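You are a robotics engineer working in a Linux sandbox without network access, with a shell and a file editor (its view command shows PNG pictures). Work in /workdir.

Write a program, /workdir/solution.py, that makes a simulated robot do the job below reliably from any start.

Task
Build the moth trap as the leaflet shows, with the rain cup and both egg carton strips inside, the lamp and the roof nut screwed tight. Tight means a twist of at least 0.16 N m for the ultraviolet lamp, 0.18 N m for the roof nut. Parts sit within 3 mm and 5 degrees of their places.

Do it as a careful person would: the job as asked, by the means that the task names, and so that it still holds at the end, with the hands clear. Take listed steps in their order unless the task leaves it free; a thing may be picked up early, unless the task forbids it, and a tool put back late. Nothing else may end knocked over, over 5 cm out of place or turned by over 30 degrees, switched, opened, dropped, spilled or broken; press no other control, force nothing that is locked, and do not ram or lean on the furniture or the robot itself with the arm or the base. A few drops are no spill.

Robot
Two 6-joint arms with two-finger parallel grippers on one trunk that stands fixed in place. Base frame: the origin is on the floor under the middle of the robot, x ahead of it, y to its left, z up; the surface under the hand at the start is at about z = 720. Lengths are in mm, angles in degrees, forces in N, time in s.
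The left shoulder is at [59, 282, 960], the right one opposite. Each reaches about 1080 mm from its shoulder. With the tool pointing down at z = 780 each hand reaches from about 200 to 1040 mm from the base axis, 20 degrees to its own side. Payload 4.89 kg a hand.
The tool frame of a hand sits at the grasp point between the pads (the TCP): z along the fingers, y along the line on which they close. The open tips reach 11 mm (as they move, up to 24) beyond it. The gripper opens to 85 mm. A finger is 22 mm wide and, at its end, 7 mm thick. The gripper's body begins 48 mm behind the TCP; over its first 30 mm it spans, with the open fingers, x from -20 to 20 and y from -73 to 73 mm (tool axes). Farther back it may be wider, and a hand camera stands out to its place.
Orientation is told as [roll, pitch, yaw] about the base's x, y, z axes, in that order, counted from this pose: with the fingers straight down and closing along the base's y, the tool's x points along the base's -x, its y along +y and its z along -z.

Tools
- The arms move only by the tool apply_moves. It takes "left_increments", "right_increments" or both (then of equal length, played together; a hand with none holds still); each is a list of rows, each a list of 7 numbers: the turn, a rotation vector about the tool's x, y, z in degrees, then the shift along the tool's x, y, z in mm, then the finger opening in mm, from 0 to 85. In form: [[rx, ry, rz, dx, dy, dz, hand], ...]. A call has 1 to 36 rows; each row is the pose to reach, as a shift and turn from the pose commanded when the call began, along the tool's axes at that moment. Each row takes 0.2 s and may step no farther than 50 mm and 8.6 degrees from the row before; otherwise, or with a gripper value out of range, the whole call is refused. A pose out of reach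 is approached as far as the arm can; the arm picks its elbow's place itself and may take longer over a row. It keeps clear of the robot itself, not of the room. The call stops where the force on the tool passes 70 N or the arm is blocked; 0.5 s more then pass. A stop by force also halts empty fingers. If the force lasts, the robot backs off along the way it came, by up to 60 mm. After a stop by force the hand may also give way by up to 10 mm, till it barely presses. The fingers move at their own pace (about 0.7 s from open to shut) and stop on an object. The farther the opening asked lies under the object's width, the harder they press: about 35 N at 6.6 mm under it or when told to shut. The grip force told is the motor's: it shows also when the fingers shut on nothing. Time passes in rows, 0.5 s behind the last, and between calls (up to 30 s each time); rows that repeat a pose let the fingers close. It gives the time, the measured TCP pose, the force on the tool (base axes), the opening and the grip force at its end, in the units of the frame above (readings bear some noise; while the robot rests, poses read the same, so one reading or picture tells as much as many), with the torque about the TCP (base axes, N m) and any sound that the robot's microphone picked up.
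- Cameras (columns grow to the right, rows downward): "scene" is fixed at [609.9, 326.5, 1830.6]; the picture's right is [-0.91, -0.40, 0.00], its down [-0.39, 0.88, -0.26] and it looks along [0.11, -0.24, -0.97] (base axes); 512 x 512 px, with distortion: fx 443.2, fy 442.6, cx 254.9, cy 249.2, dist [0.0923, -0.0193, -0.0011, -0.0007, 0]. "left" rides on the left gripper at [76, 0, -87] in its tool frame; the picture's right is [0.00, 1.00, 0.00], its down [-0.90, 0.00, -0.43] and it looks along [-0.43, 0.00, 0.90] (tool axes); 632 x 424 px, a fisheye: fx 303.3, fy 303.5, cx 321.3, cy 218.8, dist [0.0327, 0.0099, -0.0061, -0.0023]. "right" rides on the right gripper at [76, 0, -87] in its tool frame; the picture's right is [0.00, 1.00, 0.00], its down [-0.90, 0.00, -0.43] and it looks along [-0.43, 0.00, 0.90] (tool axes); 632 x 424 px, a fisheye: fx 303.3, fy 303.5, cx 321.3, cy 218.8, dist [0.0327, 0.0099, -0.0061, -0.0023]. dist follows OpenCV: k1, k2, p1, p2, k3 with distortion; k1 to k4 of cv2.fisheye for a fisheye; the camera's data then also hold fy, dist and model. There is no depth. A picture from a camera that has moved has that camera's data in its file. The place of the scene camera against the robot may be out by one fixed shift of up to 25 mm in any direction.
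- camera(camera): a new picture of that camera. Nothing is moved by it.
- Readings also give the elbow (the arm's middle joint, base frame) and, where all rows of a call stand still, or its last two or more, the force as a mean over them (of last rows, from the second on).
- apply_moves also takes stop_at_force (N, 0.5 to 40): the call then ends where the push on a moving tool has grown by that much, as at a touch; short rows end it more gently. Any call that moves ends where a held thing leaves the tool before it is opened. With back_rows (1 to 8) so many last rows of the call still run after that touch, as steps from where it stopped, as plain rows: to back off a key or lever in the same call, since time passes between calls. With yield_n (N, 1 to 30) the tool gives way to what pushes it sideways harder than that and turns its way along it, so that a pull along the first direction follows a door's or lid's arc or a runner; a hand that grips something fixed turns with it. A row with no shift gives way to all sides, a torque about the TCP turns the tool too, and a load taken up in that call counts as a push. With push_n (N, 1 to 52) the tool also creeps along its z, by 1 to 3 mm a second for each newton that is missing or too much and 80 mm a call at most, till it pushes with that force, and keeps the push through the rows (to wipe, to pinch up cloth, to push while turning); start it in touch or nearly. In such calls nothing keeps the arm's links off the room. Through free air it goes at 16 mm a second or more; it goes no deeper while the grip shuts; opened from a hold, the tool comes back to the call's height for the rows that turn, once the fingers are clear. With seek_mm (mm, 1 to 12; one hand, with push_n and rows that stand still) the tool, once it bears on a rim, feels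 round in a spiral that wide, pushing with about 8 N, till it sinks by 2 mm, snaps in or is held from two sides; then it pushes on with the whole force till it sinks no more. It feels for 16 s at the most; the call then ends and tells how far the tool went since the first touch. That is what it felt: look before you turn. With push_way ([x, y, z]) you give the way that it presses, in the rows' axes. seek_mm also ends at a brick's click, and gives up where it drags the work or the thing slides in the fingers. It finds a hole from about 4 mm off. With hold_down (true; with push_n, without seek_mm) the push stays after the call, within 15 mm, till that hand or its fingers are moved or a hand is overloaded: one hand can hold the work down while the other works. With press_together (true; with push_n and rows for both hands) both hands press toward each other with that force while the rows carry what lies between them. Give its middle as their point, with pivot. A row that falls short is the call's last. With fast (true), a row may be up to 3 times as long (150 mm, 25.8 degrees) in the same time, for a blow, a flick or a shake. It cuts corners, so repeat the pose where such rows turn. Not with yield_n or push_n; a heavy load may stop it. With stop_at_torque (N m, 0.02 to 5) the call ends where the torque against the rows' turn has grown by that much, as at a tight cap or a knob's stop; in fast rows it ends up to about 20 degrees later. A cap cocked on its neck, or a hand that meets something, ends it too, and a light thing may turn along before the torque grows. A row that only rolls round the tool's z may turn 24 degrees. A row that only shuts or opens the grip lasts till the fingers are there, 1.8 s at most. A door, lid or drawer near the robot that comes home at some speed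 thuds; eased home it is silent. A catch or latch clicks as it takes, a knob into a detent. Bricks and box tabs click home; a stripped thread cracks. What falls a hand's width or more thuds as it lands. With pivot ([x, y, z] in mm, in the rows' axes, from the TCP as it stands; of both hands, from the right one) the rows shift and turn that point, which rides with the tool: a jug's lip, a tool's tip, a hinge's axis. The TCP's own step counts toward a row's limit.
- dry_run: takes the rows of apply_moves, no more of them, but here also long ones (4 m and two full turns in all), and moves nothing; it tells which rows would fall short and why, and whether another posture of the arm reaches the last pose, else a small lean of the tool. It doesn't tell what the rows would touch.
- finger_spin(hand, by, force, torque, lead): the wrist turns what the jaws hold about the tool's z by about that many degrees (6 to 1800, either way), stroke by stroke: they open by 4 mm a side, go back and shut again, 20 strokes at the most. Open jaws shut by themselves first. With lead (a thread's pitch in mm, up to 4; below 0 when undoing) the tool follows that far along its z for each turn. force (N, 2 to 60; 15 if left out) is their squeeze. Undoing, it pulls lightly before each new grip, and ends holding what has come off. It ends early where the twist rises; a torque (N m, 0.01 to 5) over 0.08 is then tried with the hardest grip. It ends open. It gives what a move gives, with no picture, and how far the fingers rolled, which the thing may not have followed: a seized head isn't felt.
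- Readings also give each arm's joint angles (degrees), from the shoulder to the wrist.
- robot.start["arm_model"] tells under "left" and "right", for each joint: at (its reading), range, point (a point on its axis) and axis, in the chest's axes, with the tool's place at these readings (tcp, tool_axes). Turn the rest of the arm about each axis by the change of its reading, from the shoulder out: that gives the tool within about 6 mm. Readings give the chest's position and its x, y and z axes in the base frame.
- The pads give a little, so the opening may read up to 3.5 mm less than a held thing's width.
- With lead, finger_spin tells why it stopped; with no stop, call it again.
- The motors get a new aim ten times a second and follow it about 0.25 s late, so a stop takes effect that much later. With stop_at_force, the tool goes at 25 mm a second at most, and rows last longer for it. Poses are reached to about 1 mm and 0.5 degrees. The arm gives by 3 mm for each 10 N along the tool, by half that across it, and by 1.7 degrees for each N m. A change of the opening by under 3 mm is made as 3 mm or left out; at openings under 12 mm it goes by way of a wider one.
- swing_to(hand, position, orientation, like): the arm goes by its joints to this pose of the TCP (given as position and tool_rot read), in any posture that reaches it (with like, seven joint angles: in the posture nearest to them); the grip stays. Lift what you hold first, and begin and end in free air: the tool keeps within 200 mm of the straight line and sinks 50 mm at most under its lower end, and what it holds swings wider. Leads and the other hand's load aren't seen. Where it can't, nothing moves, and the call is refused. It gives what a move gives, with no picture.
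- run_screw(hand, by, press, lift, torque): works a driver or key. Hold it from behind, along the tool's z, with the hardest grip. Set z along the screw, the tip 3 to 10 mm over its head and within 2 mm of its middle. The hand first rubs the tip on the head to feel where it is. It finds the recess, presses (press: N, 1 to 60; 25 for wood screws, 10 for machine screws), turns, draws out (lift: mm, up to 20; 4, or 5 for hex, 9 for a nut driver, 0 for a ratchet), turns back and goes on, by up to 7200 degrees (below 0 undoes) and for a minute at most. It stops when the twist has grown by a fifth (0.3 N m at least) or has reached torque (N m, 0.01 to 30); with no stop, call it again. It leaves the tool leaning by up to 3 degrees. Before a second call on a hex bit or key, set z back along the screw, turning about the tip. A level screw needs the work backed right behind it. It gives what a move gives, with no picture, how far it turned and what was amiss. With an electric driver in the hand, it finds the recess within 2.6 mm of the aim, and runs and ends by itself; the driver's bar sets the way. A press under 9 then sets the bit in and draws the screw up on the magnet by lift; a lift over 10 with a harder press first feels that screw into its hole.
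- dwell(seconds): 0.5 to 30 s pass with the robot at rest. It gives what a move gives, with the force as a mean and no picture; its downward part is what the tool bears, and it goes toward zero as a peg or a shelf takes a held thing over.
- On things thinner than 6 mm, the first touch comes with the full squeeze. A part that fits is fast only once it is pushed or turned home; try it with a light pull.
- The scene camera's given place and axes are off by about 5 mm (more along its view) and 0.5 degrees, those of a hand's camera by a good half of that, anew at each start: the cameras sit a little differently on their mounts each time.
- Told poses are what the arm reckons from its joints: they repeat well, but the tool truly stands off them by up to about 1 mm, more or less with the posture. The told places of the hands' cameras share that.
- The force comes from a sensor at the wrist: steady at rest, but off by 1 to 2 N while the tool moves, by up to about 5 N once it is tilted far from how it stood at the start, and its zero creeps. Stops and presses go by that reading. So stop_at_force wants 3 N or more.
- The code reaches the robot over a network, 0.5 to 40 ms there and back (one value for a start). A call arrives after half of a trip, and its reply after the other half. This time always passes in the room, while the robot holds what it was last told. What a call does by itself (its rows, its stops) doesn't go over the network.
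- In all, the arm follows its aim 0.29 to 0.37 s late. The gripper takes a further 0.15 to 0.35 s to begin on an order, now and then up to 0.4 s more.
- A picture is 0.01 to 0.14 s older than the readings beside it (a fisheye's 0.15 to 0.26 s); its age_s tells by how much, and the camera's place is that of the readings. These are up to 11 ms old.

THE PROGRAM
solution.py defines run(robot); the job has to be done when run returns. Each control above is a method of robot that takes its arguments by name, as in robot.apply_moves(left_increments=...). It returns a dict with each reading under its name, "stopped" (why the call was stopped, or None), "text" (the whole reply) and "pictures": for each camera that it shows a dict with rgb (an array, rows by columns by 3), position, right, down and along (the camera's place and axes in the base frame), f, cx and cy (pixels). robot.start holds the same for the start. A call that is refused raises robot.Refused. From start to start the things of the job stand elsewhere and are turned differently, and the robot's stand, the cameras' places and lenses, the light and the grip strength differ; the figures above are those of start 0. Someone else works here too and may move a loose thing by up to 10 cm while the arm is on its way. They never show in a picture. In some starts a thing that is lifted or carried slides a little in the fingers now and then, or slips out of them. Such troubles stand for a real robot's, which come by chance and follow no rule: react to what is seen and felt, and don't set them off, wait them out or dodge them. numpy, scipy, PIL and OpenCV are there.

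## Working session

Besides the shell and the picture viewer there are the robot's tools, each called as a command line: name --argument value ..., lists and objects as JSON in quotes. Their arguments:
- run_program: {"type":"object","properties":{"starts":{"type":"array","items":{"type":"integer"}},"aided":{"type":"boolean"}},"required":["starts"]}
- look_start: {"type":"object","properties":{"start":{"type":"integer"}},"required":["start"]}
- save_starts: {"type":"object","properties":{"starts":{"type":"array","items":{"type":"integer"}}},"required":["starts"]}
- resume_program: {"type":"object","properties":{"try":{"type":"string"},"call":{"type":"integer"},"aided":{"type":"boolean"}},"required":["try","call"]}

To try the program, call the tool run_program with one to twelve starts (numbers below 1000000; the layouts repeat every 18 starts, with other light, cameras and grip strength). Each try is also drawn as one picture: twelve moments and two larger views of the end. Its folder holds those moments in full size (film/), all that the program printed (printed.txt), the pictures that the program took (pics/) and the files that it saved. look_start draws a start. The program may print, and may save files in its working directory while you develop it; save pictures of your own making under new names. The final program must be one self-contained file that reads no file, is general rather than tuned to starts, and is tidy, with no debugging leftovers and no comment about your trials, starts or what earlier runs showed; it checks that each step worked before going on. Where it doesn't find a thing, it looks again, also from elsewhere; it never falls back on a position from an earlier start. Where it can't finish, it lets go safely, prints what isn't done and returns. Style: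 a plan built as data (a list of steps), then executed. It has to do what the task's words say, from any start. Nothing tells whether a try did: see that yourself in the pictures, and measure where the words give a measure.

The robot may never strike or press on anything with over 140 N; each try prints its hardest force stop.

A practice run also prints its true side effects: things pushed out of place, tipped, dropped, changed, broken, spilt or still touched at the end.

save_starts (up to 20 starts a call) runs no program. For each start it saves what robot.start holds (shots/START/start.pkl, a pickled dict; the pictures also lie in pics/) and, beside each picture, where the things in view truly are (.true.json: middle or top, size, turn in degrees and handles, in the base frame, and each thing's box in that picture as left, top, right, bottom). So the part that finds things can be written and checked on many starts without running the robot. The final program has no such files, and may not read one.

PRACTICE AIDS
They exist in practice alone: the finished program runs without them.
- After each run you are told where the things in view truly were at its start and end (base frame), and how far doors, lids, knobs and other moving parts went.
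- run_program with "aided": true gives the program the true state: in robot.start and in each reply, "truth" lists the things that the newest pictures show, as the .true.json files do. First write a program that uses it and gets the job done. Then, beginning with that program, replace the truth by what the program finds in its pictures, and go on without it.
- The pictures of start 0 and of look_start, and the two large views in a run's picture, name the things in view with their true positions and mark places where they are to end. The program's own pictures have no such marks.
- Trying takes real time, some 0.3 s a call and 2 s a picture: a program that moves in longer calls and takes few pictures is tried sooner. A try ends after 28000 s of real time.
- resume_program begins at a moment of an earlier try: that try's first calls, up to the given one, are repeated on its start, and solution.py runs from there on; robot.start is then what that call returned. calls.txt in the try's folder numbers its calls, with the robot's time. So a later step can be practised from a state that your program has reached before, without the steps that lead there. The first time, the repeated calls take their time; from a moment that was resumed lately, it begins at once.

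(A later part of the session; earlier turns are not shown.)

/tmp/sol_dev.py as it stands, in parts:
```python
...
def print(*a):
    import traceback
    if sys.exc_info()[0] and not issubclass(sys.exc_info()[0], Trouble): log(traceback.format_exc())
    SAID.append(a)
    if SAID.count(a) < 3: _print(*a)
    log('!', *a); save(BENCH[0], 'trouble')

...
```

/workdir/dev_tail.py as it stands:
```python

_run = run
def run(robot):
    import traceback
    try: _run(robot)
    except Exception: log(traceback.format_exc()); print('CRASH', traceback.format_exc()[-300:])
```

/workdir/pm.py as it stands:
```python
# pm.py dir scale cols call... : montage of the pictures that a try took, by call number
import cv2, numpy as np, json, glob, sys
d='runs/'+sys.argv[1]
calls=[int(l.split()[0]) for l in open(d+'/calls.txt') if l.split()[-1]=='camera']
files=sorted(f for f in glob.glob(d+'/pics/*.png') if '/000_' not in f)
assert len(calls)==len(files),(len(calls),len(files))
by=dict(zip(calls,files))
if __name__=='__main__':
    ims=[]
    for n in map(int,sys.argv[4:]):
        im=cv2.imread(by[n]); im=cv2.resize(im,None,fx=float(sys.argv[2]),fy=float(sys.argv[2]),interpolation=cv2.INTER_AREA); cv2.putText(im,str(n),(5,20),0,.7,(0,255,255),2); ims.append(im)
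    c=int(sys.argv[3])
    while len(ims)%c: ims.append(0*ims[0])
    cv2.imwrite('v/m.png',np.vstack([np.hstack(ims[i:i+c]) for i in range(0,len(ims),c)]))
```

```bash
cd /workdir && python -c "
import sys
sys.argv=['x','056_start100']
import pm
print({k:v.split('/')[-1] for k,v in pm.by.items() if 150<k<260})
"; python pm.py 056_start100 0.8 3 200 203 207 211 215 222 225 227 230
```

```text
{152: '181_left.png', 157: '186_left.png', 160: '190_left.png', 171: '202_left.png', 174: '205_left.png', 179: '210_right.png', 182: '213_right.png', 186: '218_right.png', 194: '226_left.png', 197: '230_left.png', 200: '233_left.png', 203: '236_left.png', 207: '240_left.png', 211: '244_left.png', 215: '249_left.png', 222: '256_left.png', 225: '260_left.png', 227: '262_left.png', 230: '265_left.png', 232: '267_left.png', 234: '269_left.png', 237: '273_left.png', 249: '285_left.png', 251: '288_left.png', 253: '290_left.png', 256: '294_left.png'}
```

```bash
cd /workdir && cat src/p4*.py
```

```text
# ---------------------------------------------------------------- the bench and what stands on it

KIT = ((TUB, 1), (LID, 1), (ROOF, 1), (CUP, 1), (NUT, 1), (LAMP, 1), (STRIP, 2))
# Places to look from, for the left hand (mirrored for the right): x, y, z, yaw, lean.
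SURVEY = ((680, 340, 1020, 0, 2), (790, 330, 1000, 85, -8), (790, 330, 1000, -85, 0), (700, 70, 1000, 0, 0))
LOOKOUTS = ((870, 150, 980, -20, 8), (900, 420, 980, 0, 8), (640, 480, 1000, 10, -12), (620, 200, 1000, -15, -12),
            (760, 0, 1000, -60, -5), (820, 520, 1000, 70, -5))


def standing(pose, z):
    """The pose, set upright with its foot at z."""
    return upright(pose[0, 3], pose[1, 3], z, yaw_of(pose))


class Bench:
    """The two hands, and what is known about the parts on the table."""

    def __init__(self, robot):
        self.hands = [Hand(robot, 'left'), Hand(robot, 'right')]
        self.parts = []
        self.table = TABLE_GUESS
        self.table_room = None      # map: how far each spot of the table is from its edge or from foreign things

    def loose(self, shape):
        return [part for part in self.parts if part.shape is shape and not part.fitted]

    def fitted(self, shape):
        return [part for part in self.parts if part.shape is shape and part.fitted]

    def besides(self, *parts):
        """The other parts that stand on the table or sit in the trap."""
        return [part for part in self.parts if part not in parts and not self.holder(part) and not part.fallen]

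    def travel(self, hand, target):
        """Takes the hand to the target, high enough to clear what stands near its way."""
        for other in self.hands:
            home = tool_pose(480, 500 * other.sign, 1020, 0)
            if other is not hand and other.sign * (other.pose[1, 3] - target[1, 3]) < 480 and apart(other.pose, home) > 20:
                self.cruise(other, home)
        self.cruise(hand, target)

    def clear_level(self, hand, way, lean=0.0):
        """How high the tool must be at these places for it and its load to clear what stands there."""
        zones = [(140, -40), (80, tip_reach(hand.gap))]         # how far each part of the hand reaches out, and down
        if max(lean, tilt_of(hand.pose)) > 26:
            zones += [(140, 15), (300, -60)]
        if hand.load:
            points = carried(hand.grasp, corners(hand.load.shape.solids))
            if hand.load.fallen:
                zones.append(np.linalg.norm(points, axis=1).max() + [14, 0])
            else:
                zones.append((np.linalg.norm(hand.load.shape.half) + 14, hand.pose[2, 3] - hand.load.bottom))
        level = self.table + max(hang for _, hang in zones) + 12
        for part in self.besides():
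            distance = level_distance(part.shape.half, carried(inverse(part.pose), way)).min()
            level = max([level] + [part.top + hang + 18 for radius, hang in zones if distance < radius])
        return level

    def cruise(self, hand, target):
        way = np.array([hand.pose] + hand.path(target, 15))[:, :3, 3]
        level = max(way[0, 2], way[-1, 2], self.clear_level(hand, way, tilt_of(target)))
        step = 25 if hand.load else 45
        if level > way[0, 2] + 4:
            hand.rise(level - way[0, 2], step)
        if level > way[-1, 2] + 4:
            hand.go(hand.drawn_in(shift(z=level - way[-1, 2]) @ target), step)
        if way[-1, 2] < self.clear_level(hand, way[-1:], tilt_of(target)) - 4:
            hand.sink(target)
        else:
            hand.go(target, step)

    def look_from(self, hand, place):
        x, y, z, yaw, lean = place
        self.travel(hand, hand.drawn_in(tool_pose(x, y * hand.sign, z, yaw * hand.sign, lean)))
        return hand.look()

    def spot(self, views, shape, count=1, area=FIELD):
        """Adds up to count parts of this kind that the views show standing on the table."""
        z = self.table + shape.stands
        fits = detect(views, shape, z, area, count, self.parts)
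        self.parts += [Part(shape, standing(found.pose, z)) for found in fits]
        return len(fits)

    def spot_rack(self, views, lamp):
        """Adds the rack and its vanes, which stand in a row beside the lamp."""
        z = self.table + VANE.stands
        guesses = [upright(*lamp.pose[:2, 3], z, yaw) @ shift(y=-RACK_SOCKET) for yaw in range(0, 360, 4)]
        found = max((fit(best_views(views, ROW, guess, 2), ROW, guess, STANDING, 5, [lamp]) for guess in guesses),
                    key=lambda f: f.support * f.score)
        if found.good and apart(found.pose @ shift(y=RACK_SOCKET), lamp.pose) < 8:
            self.parts += [Part(VANE, standing(found.pose, z) @ shift(y=y)) for y in RACK_SLOTS]
            self.parts.append(Part(RACK, standing(found.pose, self.table)))

    def spot_kit(self, views):
        """Adds what the views show of the parts that are still missing; tells whether all are known."""
        for shape, count in KIT:
            if len(self.loose(shape)) < count:
                self.spot(views, shape, count - len(self.loose(shape)))
        if self.loose(LAMP) and not self.loose(RACK):
            self.spot_rack(views, self.loose(LAMP)[0])
        return bool(self.loose(RACK)) and all(len(self.loose(shape)) == count for shape, count in KIT)

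    def survey(self):
        """Looks over the table, finds the parts and works out how the cameras sit."""
        views = {hand: [self.look_from(hand, place) for place in SURVEY] for hand in self.hands}
        for own in views.values():
            learn_table_colour(own)
            find_pads(own)
        every = [view for own in views.values() for view in own]
        self.spot_kit(every)
        marks = [part for part in self.parts if part.shape in (TUB, LID, ROOF, CUP, NUT, LAMP)]
        self.table = np.mean([calibrate(own, marks, self.table) for own in views.values()])
        for part in self.parts:
            part.pose = standing(part.pose, self.table + part.shape.stands)
        for place, hand in [(place, hand) for place in LOOKOUTS for hand in self.hands]:
            if self.spot_kit(every):
                break
            every.append(self.look_from(hand, place))
        self.map_table(every)

    def map_table(self, views):
        """Maps the table: the wide, smooth stretch of its colour, with the gaps that the parts leave in it."""
        speck, bulge = np.ones((9, 9), np.uint8), np.ones((21, 121), np.uint8)
        masks = [np.uint8(view.from_above(self.table, FIELD, 'wood')[1] > 0.5) for view in views]
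        wood = np.max([cv2.morphologyEx(mask, cv2.MORPH_OPEN, speck) for mask in masks], axis=0)
        cells = np.dstack([*(np.indices(wood.shape) + 0.5) * CELL, np.zeros(wood.shape)]) + [FIELD[0], FIELD[2], 0]
        for part in self.parts:
            wood |= level_distance(part.shape.half, carried(inverse(part.pose), cells)) < 15 + 0.25 * part.shape.height
        wood = cv2.morphologyEx(wood, cv2.MORPH_CLOSE, speck)
        wood = np.pad(wood[1:-1, 1:-1], 1)
        wood &= cv2.morphologyEx(np.uint8(binary_fill_holes(wood)), cv2.MORPH_OPEN, bulge, borderValue=0)
        self.table_room = cv2.distanceTransform(wood, cv2.DIST_L2, 5) * CELL

    def on_table(self, points):
        """How far the points are from the table's edge and from foreign things."""
        cells = ((points[..., :2] - [FIELD[0], FIELD[2]]) / CELL).astype(int).clip(0, np.array(self.table_room.shape) - 1)
        return self.table_room[cells[..., 0], cells[..., 1]]

    def find(self, shape):
        """A loose part of this kind; if none is known, it is looked for from one place after another."""
        views = []
        for place, hand in [(place, hand) for place in LOOKOUTS + SURVEY for hand in self.hands]:
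            if self.loose(shape):
                break
            views.append(self.look_from(hand, place))
            self.spot(views, shape)
        if not self.loose(shape):
            raise Trouble(f'the {shape.name} was not found')
        return self.loose(shape)[0]

    def holder(self, part):
        return next((hand for hand in self.hands if hand.load is part), None)

    def nearest_hand(self, pose):
        return min(self.hands, key=lambda hand: math.hypot(*(pose[:2, 3] - hand.shoulder[:2])))

    def measure_rack(self, views):
        rack = self.loose(RACK)[0]
        found = fit(views, RACK, rack.pose, STANDING, 12, self.besides(rack))
        if found.good and found.count > 50:
            self.note_seen(rack, found.pose, self.table)

    def look_round(self, x, y, height):
        """Three views of a place, from different sides."""
        hand, views = self.nearest_hand(shift(x, y)), []
        hand.opening = 85
        for swing in (0, 70, -70):
            tool = hand.drawn_in(tool_pose(x, y, self.table + height, math.degrees(math.atan2(y - hand.shoulder[1], x)) + swing))
            self.travel(hand, hand.drawn_in(shift(z=max(0, self.clear_level(hand, tool[None, :3, 3]) - tool[2, 3])) @ tool))
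            views.append(hand.look())
        return views

    def find_standing(self, views, part, area):
        """The best fit of a lost part that stands upright: where it was before, on the table or on another part."""
        others = self.besides(part)
        before = fit(views, part.shape, part.pose if part.fitted else part.origin, NEAR, 5, others)
        fits = [before] if before.good else []
        if part.shape is not VANE:
            level = detect(views, part.shape, part.pose[2, 3] if part.fitted else self.table, area, 1, others)
            fits += [f for f in level if self.on_table(f.pose[:3, 3]) > 0]
            for under in [other for other in others if other.shape.deck and not part.fitted]:
                on_top = detect(views, part.shape, under.pose[2, 3] + under.shape.deck, area, 1, self.besides(part, under))
                fits += [f for f in on_top if level_distance(under.shape.half, (inverse(under.pose) @ f.pose)[:3, 3]) < 0]
        return max((f for f in fits if f.count > 70), key=lambda f: f.score, default=None)

    def locate(self, views, part, x, y):
        """Finds a lost part in the views of a place, standing or fallen; tells whether it was there."""
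        area, others = (x - 240, x + 240, y - 240, y + 240), self.besides(part)
        stands = self.find_standing(views, part, area)
        if not part.fitted and not (stands and stands.support > part.shape.proof + 0.2):
            fits = detect_fallen(views, part.shape, self.table, area, others, lambda points: self.on_table(points) > 2)
            lies = max(fits, key=lambda f: f.score, default=None)
            if lies and not (stands and stands.score > 0.85 * lies.score):
                part.pose, part.lost, part.fallen = lies.pose, False, True
                if part.shape is VANE and tilt_of(part.pose) < 3 and abs(part.bottom - self.table - VANE.stands) < 3:
                    part.pose, part.fallen = upright(*part.middle[:2], self.table + VANE.stands, yaw_of(part.pose)), False
                return True
        if stands:
            self.note_seen(part, stands.pose, stands.pose[2, 3])
            part.lost = part.fallen = False
        return bool(stands)

    def search(self, part):
        """Looks for a lost part, first where it was last seen and then all over the table; gives the views of it."""
        last = part.middle[:2]
        elsewhere = sorted(lattice((700, 900), (-520, 620), spacing=290), key=lambda place: np.linalg.norm(place - last))
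        if not (part.fitted or part.fallen):
            part.origin, part.fallen = part.pose, True
        for x, y in [last] + elsewhere:
            for _ in range(2):          # what is seen from afar is looked at again from over it
                views = self.look_round(x, y, 185 + part.shape.half[0])
                if not self.locate(views, part, x, y):
                    break
                if not part.fallen or math.dist(part.middle[:2], (x, y)) < 120:
                    return views
                x, y = part.middle[:2]
        raise Lost(part, 'was not found again')

    def shift_part(self, part, pose):
        """Notes a new pose for a part; what is fitted to it goes along."""
        change = pose @ inverse(part.pose)
        for moved in [p for p in self.parts if p.fitted] if part.fitted else [part]:
            moved.pose = change @ moved.pose

    def note_seen(self, part, pose, z):
        """Notes where a part was seen to stand; of the headings that look alike, it keeps the nearest to its last."""
        turned = wrap(yaw_of(pose) - yaw_of(part.pose), part.shape.period) if part.shape.period else 0
        self.shift_part(part, upright(*pose[:2, 3], z, yaw_of(part.pose) + turned))

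    def look(self, hand):
        """Takes a picture, and measures in it whether the hand's load has slid."""
        view = hand.look()
        if hand.load and hand.load.shape is not VANE and not hand.load.fallen:      # a vane is seen edge on
            seen = view.tool @ hand.grasp_seen
            fits = [fit([view], hand.load.shape, shift(z=-drop) @ seen, SLID, 3.5, self.besides()) for drop in range(0, 16, 2)]
            found = max(fits, key=lambda f: f.score)
            drop = seen[2, 3] - found.pose[2, 3]
            if drop > 1.5 and found.good and (found.score > 1.1 * fits[0].score or seen[2, 3] - fits[0].pose[2, 3] > 1.5):
                hand.note_slide(drop)
        if hand.load:
            view.held = Part(hand.load.shape, hand.load.pose)
        return view

    def look_down_on(self, hand, part, tool, aside=0.0):
        """Looks at a part with the hand turned and as high as at this pose, but with the camera
        over the part's middle, or so far beside it, as nearly as the arm can."""
        way = (part.pose - tool @ hand.lens.mount)[:3, 3] * [1, 1, 0]
        sideways = tool[:3, 1] * math.copysign(aside, tool[:3, 1] @ (hand.shoulder - tool[:3, 3]))
        tool = hand.drawn_in(shift(*(way + sideways)) @ tool)
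        self.travel(hand, hand.drawn_in(shift(z=max(0, self.clear_level(hand, tool[None, :3, 3]) - tool[2, 3])) @ tool))
        return self.look(hand)

    def refine(self, views, part):
        """Measures a part closely from two sides; tells whether it stands where it was last seen."""
        others = self.besides(part)
        near = fit(views[-1:], part.shape, part.pose, UPRIGHT, 5, others)
        if near.expected > 40 and near.support < 0.44:
            return False
        found = fit(views, part.shape, part.pose, UPRIGHT, 3.5, others)
        if found.good:
            self.note_seen(part, found.pose, found.pose[2, 3])
        return found.good

    def follow(self, view, part):
        """Measures a part that someone may have moved; tells how far it is from where it was last seen."""
        before, others = part.pose, self.besides(part)
        found = max((fit([view], part.shape, before, UPRIGHT, span, others) for span in (8, 3.5)), key=lambda f: f.score)
        if found.support < 0.75 and part.shape is not VANE:
            x, y, z = before[:3, 3]
            for elsewhere in detect([view], part.shape, z, (x - 160, x + 160, y - 160, y + 160), 1, others):
                if elsewhere.score > 1.15 * found.score and self.on_table(elsewhere.pose[:3, 3]) > 0:
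                    found = elsewhere
        if not found.good:
            raise Lost(part, 'is not where it was')
        self.note_seen(part, found.pose, before[2, 3])
        return apart(before, part.pose)
```

View /workdir/v/m.png

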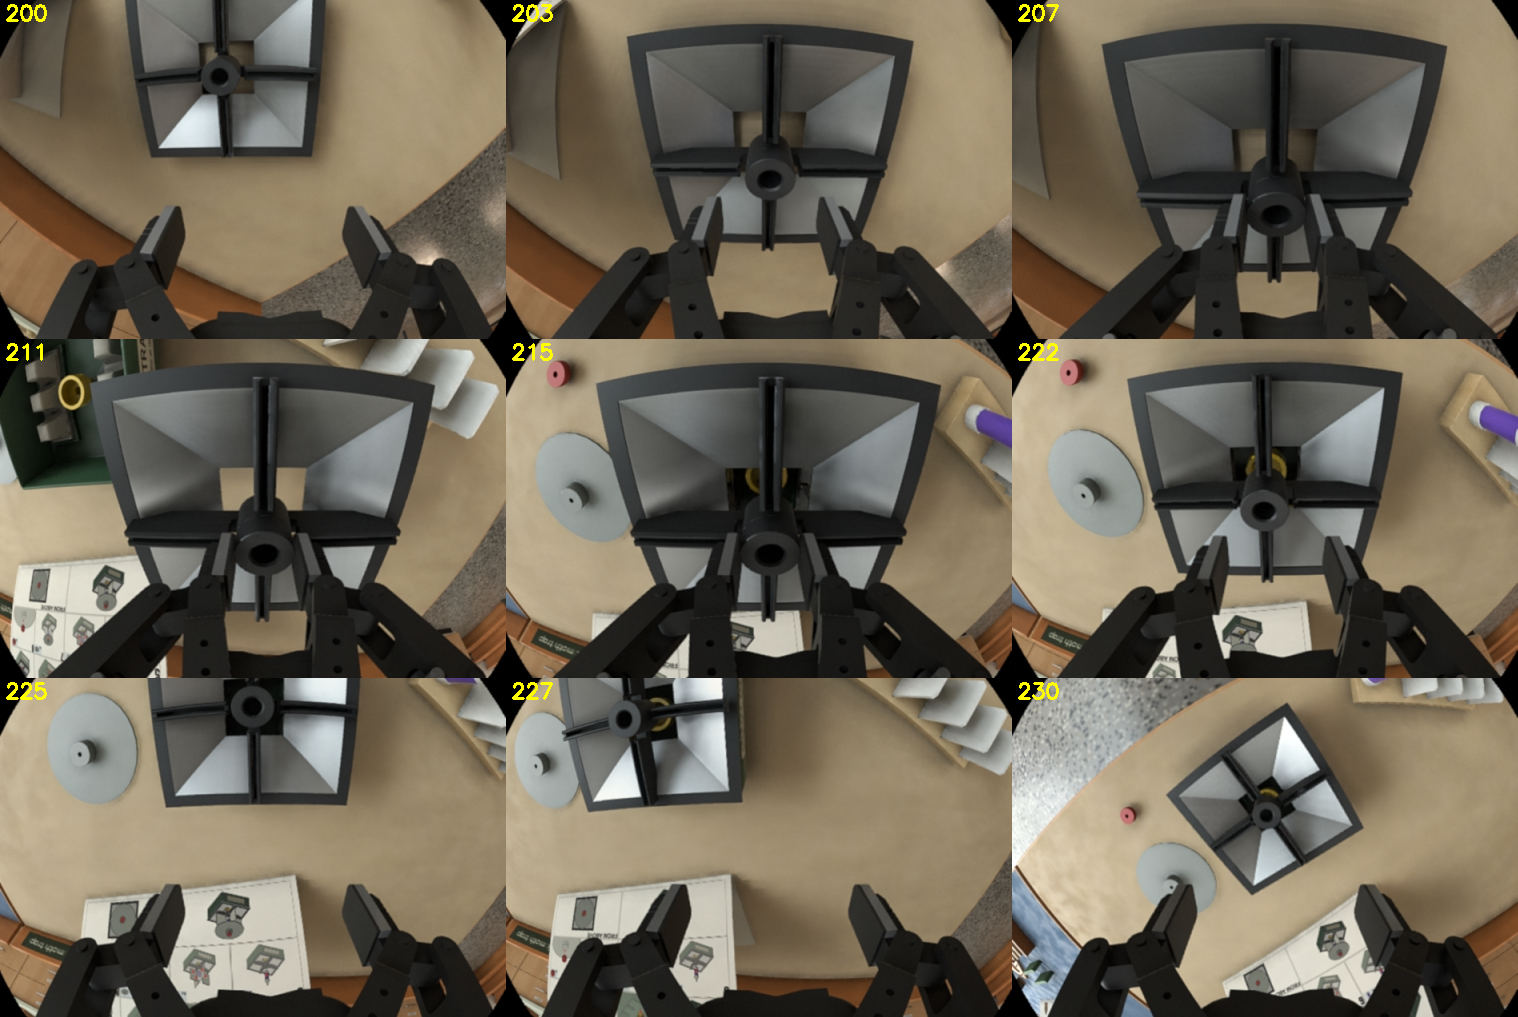

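```bash
cd /workdir && cat replay.py && cat mk.sh && cat src/p2*.py && cat runs/056_start100/pics/256_left.json
```

```text
# views and a bench from a try of the final build, with the lens of a logged try of the same start
import glob, json, os, pickle, cv2
os.makedirs('/tmp/w', exist_ok=True); os.chdir('/tmp/w')
exec(open('/workdir/solution.py').read())
class R:
    start = {f'{s}_{k}': v for s, y in (('left', 500), ('right', -500)) for k, v in dict(tool_rot=[0, 0, 0], position=[480, y, 1020], finger_gap=85, finger_force=0, force=[0, 0, 0], torque=[0, 0, 0]).items()}
def bench_of(state):
    b = Bench(R); restore(b, state); return b
def view_of(b, run, call, gap=85):
    d = '/workdir/runs/' + run
    calls = [int(l.split()[0]) for l in open(d + '/calls.txt') if l.split()[-1] == 'camera']
    f = dict(zip(calls, sorted(f for f in glob.glob(d + '/pics/*.png') if '/000_' not in f)))[call]
    p = json.load(open(f[:-3] + 'json')); p['rgb'] = cv2.imread(f)[:, :, ::-1]
    lens = b.hands['right' in f].lens
    told = shift(*p['position']); told[:3, :3] = Rotation.from_matrix(np.c_[p['right'], p['down'], p['along']]).as_matrix()
    v = View(p, lens, told @ inverse(lens.mount), gap); v.name = str(call); return v
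#!/bin/bash
cd /workdir; cat src/p*.py dev_hooks.py ${1:-/dev/null} dev_tail.py > solution.py; python -m py_compile solution.py

# ---------------------------------------------------------------- seeing

TABLE_GUESS = 720.0
FIELD = (450, 1200, -700, 800)      # the stretch of the base frame that is searched: x0, x1, y0, y1
CELL = 2.5                          # mm a pixel in the maps of the table
# How far a pose may deviate in a fit: along x, y and z, and about them.
MOUNTING = np.array([3, 3, 3, 0.25, 0.25, 0.25])        # a camera from its told place
POSTURE = np.array([0.3, 0.3, 0.3, 0.03, 0.03, 0.03])   # a tool from its told pose
STANDING = np.array([30, 30, 0.1, 0.05, 0.05, 30])      # a part on a known level
UPRIGHT = np.array([30, 30, 0.6, 0.02, 0.02, 30])       # one that is seen from two sides, which tell its level
SLID = np.array([0.02, 0.02, 8, 0.02, 0.02, 0.02])      # one that may have slid down between the pads
NEAR = np.array([1, 1, 0.1, 0.05, 0.05, 1])             # one that should be where it was
LOOSE = np.array([6, 6, 6, 6, 6, 6.0])                  # one that may sit askew


class Lens:
    """What is known about a hand's camera: how it truly sits, and how the table looks in it."""

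    def __init__(self):
        self.error = np.zeros(6)
        self.table_colour = None
        self.mounts = []

    @property
    def mount(self):
        """The told pose of the camera in the tool frame, as a mean over all pictures."""
        return self.mounts[0] @ nudge(np.mean([six_of(inverse(self.mounts[0]) @ m) for m in self.mounts], axis=0))


def four_corners(hull):
    """Those four points of a convex polygon that keep most of its area."""
    while len(hull) > 4:
        before, after = np.roll(hull, 1, axis=0) - hull, np.roll(hull, -1, axis=0) - hull
        hull = np.delete(hull, np.abs(before[:, 0] * after[:, 1] - before[:, 1] * after[:, 0]).argmin(), axis=0)
    return hull


class View:
    """A picture from a hand's camera."""

    def __init__(self, picture, lens, tool, gap):
        self.rgb = np.asarray(picture['rgb'], np.float32)
        self.focal = np.array([picture['f'], picture['fy']])
        self.centre = np.array([picture['cx'], picture['cy']])
        self.dist, self.lens, self.gap = picture['dist'], lens, gap
        told = shift(*picture['position'])
        told[:3, :3] = Rotation.from_matrix(np.c_[picture['right'], picture['down'], picture['along']]).as_matrix()
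        lens.mounts.append(inverse(tool) @ told)
        self.tool = tool @ nudge(six_of(inverse(tool) @ told @ inverse(lens.mount)) / 2)
        self.told = self.tool @ lens.mount
        self.held = None            # the part that the hand held, as it was then
        self._classes = None

    @property
    def pose(self):
        return self.told @ nudge(self.lens.error)

    def pixels(self, local):
        """Where points, given in the camera's frame, lie in the picture."""
        radius = np.hypot(local[:, 0], local[:, 1]) + 1e-12
        angle = np.arctan2(radius, local[:, 2])
        bent = angle * np.polyval(np.r_[self.dist[::-1], 1], np.minimum(angle, 1.3) ** 2)
        return local[:, :2] * (bent / radius)[:, None] * self.focal + self.centre

    def project(self, points):
        return self.pixels(carried(inverse(self.pose), points))

    def shows(self, points, gripper=True):
        """Which points lie in the picture, clear of the gripper and its load."""
        uv = self.project(points)
        inside = (uv > 6).all(1) & (uv < np.array(self.rgb.shape[1::-1]) - 7).all(1)
        inside &= np.linalg.norm((uv - self.centre) / self.focal, axis=1) < 1.05
        if gripper:
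            inside &= ~hidden(self.pose[:3, 3], points, self.tool, gripper_solids(self.gap))
        if self.held:
            inside &= ~hidden(self.pose[:3, 3], points, self.held.pose, self.held.shape.solids)
        return inside

    def tones(self):
        """Warmth and greenness of each pixel."""
        log = np.log(cv2.GaussianBlur(self.rgb, (0, 0), 1.0) + 4)
        return np.dstack([log[..., 0] - log[..., 2], log[..., 1] - (log[..., 0] + log[..., 2]) / 2])

    def colour(self, name):
        """A mask of the pixels that have this colour, judged against the table's."""
        if self._classes is None:
            warm, green = np.moveaxis(self.tones() - self.lens.table_colour, 2, 0)
            self._classes = {
                'wood': (np.abs(warm) < 0.14) & (np.abs(green) < 0.06),
                'grey': (warm < -0.11) & (np.abs(green + 0.03) < 0.08),
                'drab': (warm < 0.1) & (np.abs(green + 0.03) < 0.08),
                'green': (warm < -0.1) & (green > 0.07),
                'yellow': (warm > 0.3) & (green > 0.1),
                'red': (warm > 0.1) & (green < -0.16),
                'purple': (warm < -0.2) & (green < -0.16)}
        return self._classes[name].astype(np.float32)

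    def from_above(self, z, area, colour, cell=CELL):
        """Two maps of the level z (rows along x, columns along y): what is in view, and what has the colour."""
        step = 4 * cell
        x, y = np.arange(area[0] + step / 2, area[1], step), np.arange(area[2] + step / 2, area[3], step)
        points = np.c_[np.repeat(x, len(y)), np.tile(y, len(x)), np.full(len(x) * len(y), z)]
        coarse = np.c_[self.project(points), self.shows(points)].reshape(len(x), len(y), 3).astype(np.float32)
        u, v, seen = cv2.split(cv2.resize(coarse, None, fx=4, fy=4, interpolation=cv2.INTER_LINEAR))
        seen = (seen > 0.9).astype(np.float32)
        return seen, seen * cv2.remap(self.colour(colour), u, v, cv2.INTER_LINEAR)

    def even_patches(self):
        """The corners, as x / z and y / z in the camera's frame, of four-cornered patches of even shade."""
        log = np.log(cv2.GaussianBlur(self.rgb, (0, 0), 1.4) + 12)
        slope = np.linalg.norm(np.dstack(np.gradient(log, axis=(0, 1))), axis=2)
        matrix = np.r_[np.c_[np.diag(self.focal), self.centre], [[0, 0, 1]]]
        for limit in (0.012, 0.02, 0.035, 0.06):
            even = cv2.morphologyEx(np.uint8(slope < limit), cv2.MORPH_OPEN, np.ones((5, 5), np.uint8))
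            for contour in cv2.findContours(even, cv2.RETR_LIST, cv2.CHAIN_APPROX_NONE)[0]:
                if 300 < -cv2.contourArea(contour, True) < 40000:
                    outline = cv2.fisheye.undistortPoints(np.float32(contour), matrix, np.array(self.dist))
                    quad = four_corners(cv2.convexHull(outline)[:, 0])
                    area = cv2.contourArea(outline)
                    if len(quad) == 4 and 0.8 < area / cv2.contourArea(quad) < 1.25:
                        area += 2.5 * cv2.arcLength(quad, True) / self.focal[0]     # the edges are blurred into it
                        yield quad.mean(0) + (quad - quad.mean(0)) * math.sqrt(area / cv2.contourArea(quad))

    def edges_near(self, edges, pose, span):
        """For each edge sample: the best picture edge within span pixels, its normal and its strength."""
        points = carried(pose, edges[:, :3])
        uv = self.project(points)
        tangent = self.project(points + 0.1 * edges[:, 3:6] @ pose[:3, :3].T) - uv
        tangent /= np.linalg.norm(tangent, axis=1, keepdims=True) + 1e-12
        normal = np.c_[-tangent[:, 1], tangent[:, 0]]
        outward = self.project(points + 0.1 * edges[:, 6:9] @ pose[:3, :3].T) - uv
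        normal *= np.where((outward * normal).sum(1) < 0, -1, 1)[:, None]
        steps = np.arange(-span - 3, span + 3.01, 0.5)
        profile = 0
        for side in (-1.5, -0.5, 0.5, 1.5):
            at = (uv[:, None] + steps[None, :, None] * normal[:, None] + side * tangent[:, None]).astype(np.float32)
            profile = profile + cv2.remap(self.rgb, at[..., 0], at[..., 1], cv2.INTER_LINEAR) / 4
        slope = np.linalg.norm(gaussian_filter1d(profile, 1.4, axis=1, order=1), axis=2)
        log_slope = gaussian_filter1d(np.log(profile + 12), 1.4, axis=1, order=1)
        strength = np.einsum('nsc,nkc->nsk', -log_slope, CUES[edges[:, 9].astype(int)]).max(2)
        peak = (slope >= np.roll(slope, 1, 1)) & (slope >= np.roll(slope, -1, 1)) & (np.abs(steps) <= span)
        strength = np.where(peak, strength, 0)
        rows = np.arange(len(edges))
        best = (np.sqrt(np.maximum(strength, 0)) * np.exp(-0.7 * (steps / span) ** 2)).argmax(1).clip(1, len(steps) - 2)
        before, top, after = slope[rows, best - 1], slope[rows, best], slope[rows, best + 1]
        offset = steps[best] + (0.25 * (before - after) / np.minimum(before - 2 * top + after, -1e-6)).clip(-0.3, 0.3)
        return uv + offset[:, None] * normal, normal, strength[rows, best]


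@dataclass
class Match:
    """The edge samples of one part that were paired with edges in one picture."""
    view: View
    points: np.ndarray
    found: np.ndarray
    normals: np.ndarray
    expected: int

    def misses(self, pose):
        """Pixels by which the samples miss their edges, for this pose of the part in the camera's frame."""
        return ((self.view.pixels(carried(pose, self.points)) - self.found) * self.normals).sum(1)

    def slopes(self, pose_at):
        """Misses, and how they change with the six numbers that pose_at takes."""
        base = self.misses(pose_at(np.zeros(6)))
        return base, np.stack([(self.misses(pose_at(0.01 * e)) - base) / 0.01 for e in np.eye(6)], 1)


def match(view, shape, pose, span, others=()):
    """Pairs the edges of a part, as far as they are in view, with those in the picture."""
    eye = view.pose[:3, 3]
    edges = shape.edges(carried(inverse(pose), eye))
    points = carried(pose, edges[:, :3])
    seen = view.shows(points, shape is not PADS) & ~hidden(eye, points, pose, shape.solids)
    for other in others:
        if seen.any():
            seen &= ~hidden(eye, points, other.pose, other.shape.solids)
    edges = edges[seen]
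    if not len(edges):
        return Match(view, edges[:, :3], edges[:, :2], edges[:, :2], 0)
    found, normals, strength = view.edges_near(edges, pose, span)
    clear = strength > 0.006
    return Match(view, edges[clear, :3], found[clear], normals[clear], len(edges))


def robust_step(misses, slopes, scale, prior, offset, trust=1.0):
    """One Gauss-Newton step that discounts outliers."""
    step = np.zeros(len(prior))
    for _ in range(6):
        weight = trust / (1 + ((misses + slopes @ step) / scale) ** 2) ** 2
        information = slopes.T @ (slopes * weight[:, None]) + np.diag(prior ** -2.0)
        step = -np.linalg.solve(information, slopes.T @ (weight * misses) + offset / prior ** 2)
    return step


@dataclass
class Fit:
    shape: Shape
    pose: np.ndarray
    expected: int               # edge samples in view
    count: int                  # those of them that were found where they belong

    @property
    def support(self):
        return self.count / max(1, self.expected)

    @property
    def good(self):
        return self.support > self.shape.proof and self.count >= 16

    @property
    def score(self):
        return self.support * math.sqrt(self.count)


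def fit(views, shape, guess, freedom=STANDING, span=8, others=()):
    """The pose near the guess at which the part's edges lie on those in the pictures."""
    offset = np.zeros(6)
    for width in [w for w in (24, 16, 12, 8, 8, 5, 5, 3.5) if w <= span] + [2.5, 2.5]:
        matches = [match(view, shape, guess @ nudge(offset), width, others) for view in views]
        terms = [m.slopes(lambda d, m=m: inverse(m.view.pose) @ guess @ nudge(offset + d)) for m in matches]
        misses, slopes = np.concatenate([t[0] for t in terms]), np.vstack([t[1] for t in terms])
        step = robust_step(misses, slopes, width / 2, freedom, offset)
        offset = offset + step
    count = int((np.abs(misses + slopes @ step) < 1.0).sum())
    return Fit(shape, guess @ nudge(offset), sum(m.expected for m in matches), count)


def outline_mask(shape, yaw, margin, size):
    """The part's outline from above, widened by a margin, on a map of size by size pixels."""
    x, y = (np.indices((size, size)) - size // 2) * CELL
    return (level_distance(shape.half, np.dstack([x, y]) @ turn(z=yaw)[:2, :2]) <= margin).astype(np.float32)


def candidates(views, shape, z, area, count, others):
    """Upright poses with the foot at z where the colours suggest such a part, best first."""
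    x, y = np.arange(area[0] + CELL / 2, area[1], CELL), np.arange(area[2] + CELL / 2, area[3], CELL)
    weights, filled = 0, 0
    for view in views:
        seen, coloured = np.min([view.from_above(z + level, area, shape.colour) for level in shape.levels], axis=0)
        eye = view.pose[:3, 3]
        weight = ((1 + ((x[:, None] - eye[0]) ** 2 + (y - eye[1]) ** 2) / (eye[2] - z) ** 2) ** -2).astype(np.float32)
        weights, filled = weights + weight * seen, filled + weight * coloured
    filled = filled / np.maximum(weights, 1e-9)
    empty = (weights > 0) - filled
    size = 2 * int((np.linalg.norm(shape.half) + 24) / CELL) + 1
    yaws = np.arange(0, shape.period, 6.0) if shape.period else [0.0]
    scores = []
    for yaw in yaws:
        core = outline_mask(shape, yaw, 1.0, size)
        ring = outline_mask(shape, yaw, 18, size) - outline_mask(shape, yaw, 6, size)
        inside, around = [cv2.filter2D(m, -1, k / k.sum(), borderType=cv2.BORDER_CONSTANT)
                          for m, k in ((filled, core), (empty, ring))]
        scores.append(inside * around ** 3)
    best, which = np.max(scores, 0), np.argmax(scores, 0)
    for other in others:
        if not other.fitted or (other.shape is TUB and z < other.pose[2, 3] + 15):
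            best[np.hypot(x[:, None] - other.pose[0, 3], y - other.pose[1, 3]) < max(min(other.shape.half), 16) + 6] = 0
    poses = []
    while len(poses) < count and best.max() > 0.06:
        i, j = np.unravel_index(best.argmax(), best.shape)
        poses.append(upright(x[i], y[j], z, yaws[which[i, j]]))
        best[np.hypot(x[:, None] - x[i], y - y[j]) < max(22, 0.8 * max(shape.half))] = 0
    return poses


def share_in_view(view, shape, pose):
    return view.shows(carried(pose, shape.edges(carried(inverse(pose), view.pose[:3, 3]))[:, :3])).mean()


def best_views(views, shape, pose, count):
    """Those views that show the part whole and from near."""
    return sorted(views, key=lambda v: -share_in_view(v, shape, pose) ** 2 / np.linalg.norm((v.pose - pose)[:3, 3]))[:count]


def detect(views, shape, z, area=FIELD, count=1, others=()):
    """Fits of up to count such parts that stand with their feet at z, best first."""
    fits = []
    for guess in candidates(views, shape, z, area, 2 * count + 2, others):
        chosen = best_views(views, shape, guess, 3)
        tries = [fit(chosen, shape, guess @ shift(*offset), STANDING, 8, others)
                 for offset in ((0, 0), (-7, 0), (7, 0), (0, -7), (0, 7))]
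        found = max(tries, key=lambda f: f.support)
        if found.good and apart(found.pose, guess) < 18 and max(share_in_view(v, shape, guess) for v in chosen) > 0.6:
            fits.append(found)
    kept = [other for other in others if other.shape is shape]
    known = len(kept)
    for found in sorted(fits, key=lambda f: -f.score):
        if all(level_distance(shape.half, (inverse(k.pose) @ found.pose)[:3, 3]) > 10 for k in kept):
            kept.append(found)
    return kept[known:known + count]


class Backdrop:
    """A picture cast onto the table's level: 1 where it shows an unknown thing of a part's colour,
    -1 where it shows something else, and 0 where it cannot tell."""
    CELL = 1.25

    def __init__(self, view, shape, table, area, others, bare):
        seen, coloured = view.from_above(table, area, shape.colour, self.CELL)
        self.eye, self.corner = view.pose[:3, 3], np.array([area[0], area[2], table]) + [self.CELL / 2, self.CELL / 2, 0]
        cells = np.indices(seen[::2, ::2].shape).reshape(2, -1).T * 2 * self.CELL
        points = self.corner + np.c_[cells, np.zeros(len(cells))]

        def as_map(flags):
            return cv2.resize(flags.reshape(seen[::2, ::2].shape).astype(np.float32), seen.shape[::-1])
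        known = {other: hidden(self.eye, points, other.pose, grown(other.shape.solids, 2)) for other in others}
        plain = as_map(~np.any(list(known.values()), axis=0) & (bare(points) | (shape.colour != 'grey')))
        if shape.colour == 'grey':
            coloured = coloured * plain
            for tub in [other for other in others if other.shape is TUB]:       # against its green any drab tone tells
                before_tub = hidden(self.eye, points, tub.pose, [(-87, 87, -87, 87, 0, 72)])
                before_tub &= ~np.any([flags for other, flags in known.items() if other is not tub], axis=0)
                coloured = np.maximum(coloured, as_map(before_tub) * view.from_above(table, area, 'drab', self.CELL)[1])
        self.map = coloured - (seen - coloured) * plain

    def spots(self, size, count):
        """Places on the table where the picture shows most of such a thing, each with how much."""
        heat = cv2.GaussianBlur(self.map.clip(0, 1), (0, 0), size / self.CELL)
        for _ in range(count):
            i, j = np.unravel_index(heat.argmax(), heat.shape)
            yield heat[i, j], self.corner + [i * self.CELL, j * self.CELL, 0]
            cv2.circle(heat, (int(j), int(i)), int(3 * size / self.CELL), 0, -1)

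    def cast(self, points, z):
        """Where the lines of sight through the points meet this level."""
        return self.eye + (points - self.eye) * ((self.eye[2] - z) / (self.eye[2] - points[..., 2:]))

    def covered(self, points, floor=-1):
        """The sum of the map, which counts as no less than the floor, over the outline of these points."""
        cells = (self.cast(points, self.corner[2]) - self.corner)[:, :2] / self.CELL
        low = np.maximum(cells.min(0).astype(int), 0)
        patch = self.map[low[0]:max(0, int(cells[:, 0].max()) + 2), low[1]:max(0, int(cells[:, 1].max()) + 2)]
        if not patch.size:
            return 0.0
        outline = cv2.convexHull((16 * (cells - low)[:, ::-1]).astype(np.int32))
        inside = cv2.fillConvexPoly(np.zeros(patch.shape, np.uint8), outline, 1, cv2.LINE_4, 4)
        return float((np.maximum(patch, floor) * inside).sum())


def poses_by_outline(backdrops, shape, table):
    """Poses, in any attitude, in which the part's outline covers what the backdrops show, best first."""
    random = np.random.default_rng(0)
    hull = corners(shape.coloured or shape.solids)
    middle = (hull.max(0) + hull.min(0)) / 2
    hull, whole = hull - middle, corners(shape.solids) - middle

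    def rated(pose):
        pose[2, 3] += max(0, table - carried(pose, whole)[:, 2].min())
        return sum(backdrop.covered(carried(pose, hull)) for backdrop in backdrops), pose

    size = np.ptp(hull, axis=0).mean() / 3
    spots = sorted([(*spot, backdrop) for backdrop in backdrops for spot in backdrop.spots(size, 2)], key=lambda s: -s[0])
    results = []
    for _, spot, backdrop in [spot for spot in spots if spot[0] > 0.12][:4]:
        tries = []
        for attitude in Rotation.random(250, random).as_matrix():
            pose, z = np.eye(4), table - (whole @ attitude[2]).min() + max(0, random.uniform(-60, 60))
            pose[:3, :3], pose[:3, 3] = attitude, backdrop.cast(spot, z)
            tries.append(rated(pose))
        for best in sorted(tries, key=lambda t: -t[0])[:4]:
            for spread in np.geomspace(1, 0.1, 260):
                change = random.normal(size=6) * spread * [size, size, size, 25, 25, 25] * (random.random(6) < 0.5)
                best = max(best, rated(best[1] @ nudge(change)), key=lambda t: t[0])
            results.append(best)
    return [pose @ shift(*-middle) for _, pose in sorted(results, key=lambda t: -t[0])]


def detect_fallen(views, shape, table, area, others, bare):
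    """Fits of a part that may lie in any attitude; bare tells which points are over the table."""
    if shape is VANE:
        return detect_vanes(views, table, others, bare)
    backdrops = [Backdrop(view, shape, table, area, others, bare) for view in views]
    hull = corners(shape.coloured or shape.solids)
    middle = (hull.max(0) + hull.min(0)) / 2
    turns = {STRIP: [turn(x=angle) for angle in range(0, 360, 90)],
             LID: [turn(x=flip) @ turn(z=spin) for flip in (0, 180) for spin in range(0, 90, 15)]}.get(shape, [turn(), turn(x=180)])
    least = 0.25 * np.prod(np.sort(np.ptp(hull, axis=0))[1:]) / Backdrop.CELL ** 2
    fits = []
    for pose, other_way in product(poses_by_outline(backdrops, shape, table)[:8], turns):
        guess = pose @ shift(*middle) @ other_way @ shift(*-middle)
        if guess[2, 2] > 0 or shape is not LID:
            rough = fit(views, shape, guess, 2 * LOOSE, 8, others)
            if rough.support > 0.3 and sum(b.covered(carried(rough.pose, hull), 0) for b in backdrops) > least * len(views):
                fits.append(fit(views, shape, rough.pose, LOOSE, 5, others))
    return [found for found in fits if found.good and found.count > 60
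            and Part(shape, found.pose).bottom > table - 6 and bare(Part(shape, found.pose).middle)]


def poses_by_face(views):
    """Poses in which a vane's face would show as one of the even patches in the views."""
    face = np.array([[-1, 0, 0], [1, 0, 0], [1, 0, 1], [-1, 0, 1]]) * [VANE.half[0], 0, VANE.height]
    for view in views:
        for quad in [np.roll(quad, first, axis=0) for quad in view.even_patches() for first in (0, 1)]:
            _, spins, places, misses = cv2.solvePnPGeneric(face, quad, np.eye(3), None, flags=cv2.SOLVEPNP_IPPE)
            for spin, place, miss in zip(spins, places, misses):
                if miss * view.focal[0] < 5:
                    yield view.pose @ nudge(np.r_[place[:, 0], np.degrees(spin[:, 0])])


def detect_vanes(views, table, others, bare):
    """Fits of a vane that may lie in any attitude."""
    def possible(pose, leeway):
        vane, face = Part(VANE, pose), carried(pose, lattice((-28, 28), (0, 0), (0, 96), spacing=12))
        borne = vane.bottom < table + leeway or room_around(face - [0, 0, leeway], others) < leeway
        return (borne and vane.bottom > table - leeway and bare(vane.middle)
                and all(np.linalg.norm(vane.middle - other.middle) > 14 for other in others if other.shape is VANE))
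    rough = [fit(views, VANE, guess, 2 * LOOSE, 12, others) for guess in poses_by_face(views) if possible(guess, 25)]
    fits = [fit(views, VANE, found.pose, LOOSE, 5, others) for found in rough if found.support > 0.45]
    return [found for found in fits if found.support > 0.78 and found.count > 120 and possible(found.pose, 4)]


def learn_table_colour(views):
    """The commonest warm tone at the table's level is the table's."""
    x, y = np.meshgrid(np.arange(620, 1050, 8.0), np.arange(-450, 550, 8.0))
    points = np.c_[x.ravel(), y.ravel(), np.full(x.size, TABLE_GUESS)]
    tones = []
    for view in views:
        u, v = view.project(points)[view.shows(points)].round().astype(int).T
        tones.append(view.tones()[v, u])
    tones = np.vstack(tones)
    tone = np.median(tones[tones[:, 0] > np.percentile(tones[:, 0], 35)], axis=0)
    views[0].lens.table_colour = np.median(tones[np.abs(tones[:, 0] - tone[0]) < 0.06], axis=0)


def find_pads(views):
    """A first measure of how one hand's camera sits, from where it shows the open finger pads."""
    lens, prior = views[0].lens, MOUNTING * [1, 1, 1, 0.1, 0.1, 0.1]
    tries = []
    for start in ((0, 0, 0), (0, -4, 0), (0, 4, 0), (-4, 0, 0), (4, 0, 0), (0, 0, -6), (0, 0, 6)):
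        lens.error = np.r_[start, 0, 0, 0].astype(float)
        for width in (16, 12, 8, 5, 3.5, 2.5):
            terms = [match(view, PADS, view.tool, width).slopes(
                lambda d, view=view: inverse(view.told @ nudge(lens.error + d)) @ view.tool) for view in views]
            misses, slopes = np.concatenate([t[0] for t in terms]), np.vstack([t[1] for t in terms])
            lens.error = lens.error + robust_step(misses, slopes, width / 2, prior, lens.error)
        tries.append(((np.abs(misses) < 0.7).sum(), lens.error))
    lens.error = max(tries, key=lambda t: t[0])[1]


def calibrate(views, parts, table):
    """Works out how one hand's camera sits, from its finger pads and from parts that it saw from
    several sides.  Gives the height of the table."""
    lens = views[0].lens
    feet = [upright(*p.pose[:2, 3], table + p.shape.stands, yaw_of(p.pose)) for p in parts]
    prior = np.r_[MOUNTING, np.tile(POSTURE, len(views)), np.tile(STANDING, len(parts)), 3]
    state = np.zeros(len(prior))
    blocks = state[:-1].reshape(-1, 6)      # the camera, each view's posture, each part; then the table
    blocks[0] = lens.error
    for width in (5, 3.5, 2.5, 2, 2):
        rows = []
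        for i, view in enumerate(views, 1):
            pads = match(view, PADS, view.tool, width)
            miss, slope = pads.slopes(lambda d: inverse(view.told @ nudge(blocks[0] + d)) @ view.tool)
            rows.append(np.c_[miss, np.ones(len(miss)), slope, np.zeros((len(miss), len(state) - 6))])
            for j, (part, foot) in enumerate(zip(parts, feet), 1 + len(views)):
                def seen(camera=0.0, posture=0.0, place=0.0):
                    eye = view.tool @ nudge(blocks[i] + posture) @ inverse(view.tool) @ view.told @ nudge(blocks[0] + camera)
                    return inverse(eye) @ shift(z=state[-1]) @ foot @ nudge(blocks[j] + place)
                pairs = match(view, part.shape, view.pose @ seen(), width, [p for p in parts if p is not part])
                if len(pairs.points) >= 12:
                    slope = np.zeros((len(pairs.points), len(blocks), 6))
                    for k, name in ((0, 'camera'), (i, 'posture'), (j, 'place')):
                        miss, slope[:, k] = pairs.slopes(lambda d: seen(**{name: d}))
                    rows.append(np.c_[miss, np.full(len(miss), 0.3), slope.reshape(len(miss), -1), slope[:, j, 2]])
        rows = np.vstack(rows)
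        state += robust_step(rows[:, 0], rows[:, 2:], width / 2, prior, state, rows[:, 1])
        lens.error = blocks[0].copy()
    return table + state[-1]
{"position": [657.2, 37.6, 952.7], "right": [-0.1324, 0.9912, -0.008], "down": [0.822, 0.1143, 0.558], "along": [0.554, 0.0673, -0.8298], "f": 303.3, "cx": 321.3, "cy": 218.8, "fy": 303.5, "dist": [0.0327, 0.0099, -0.0061, -0.0023], "model": "fisheye", "age_s": 0.256}
```

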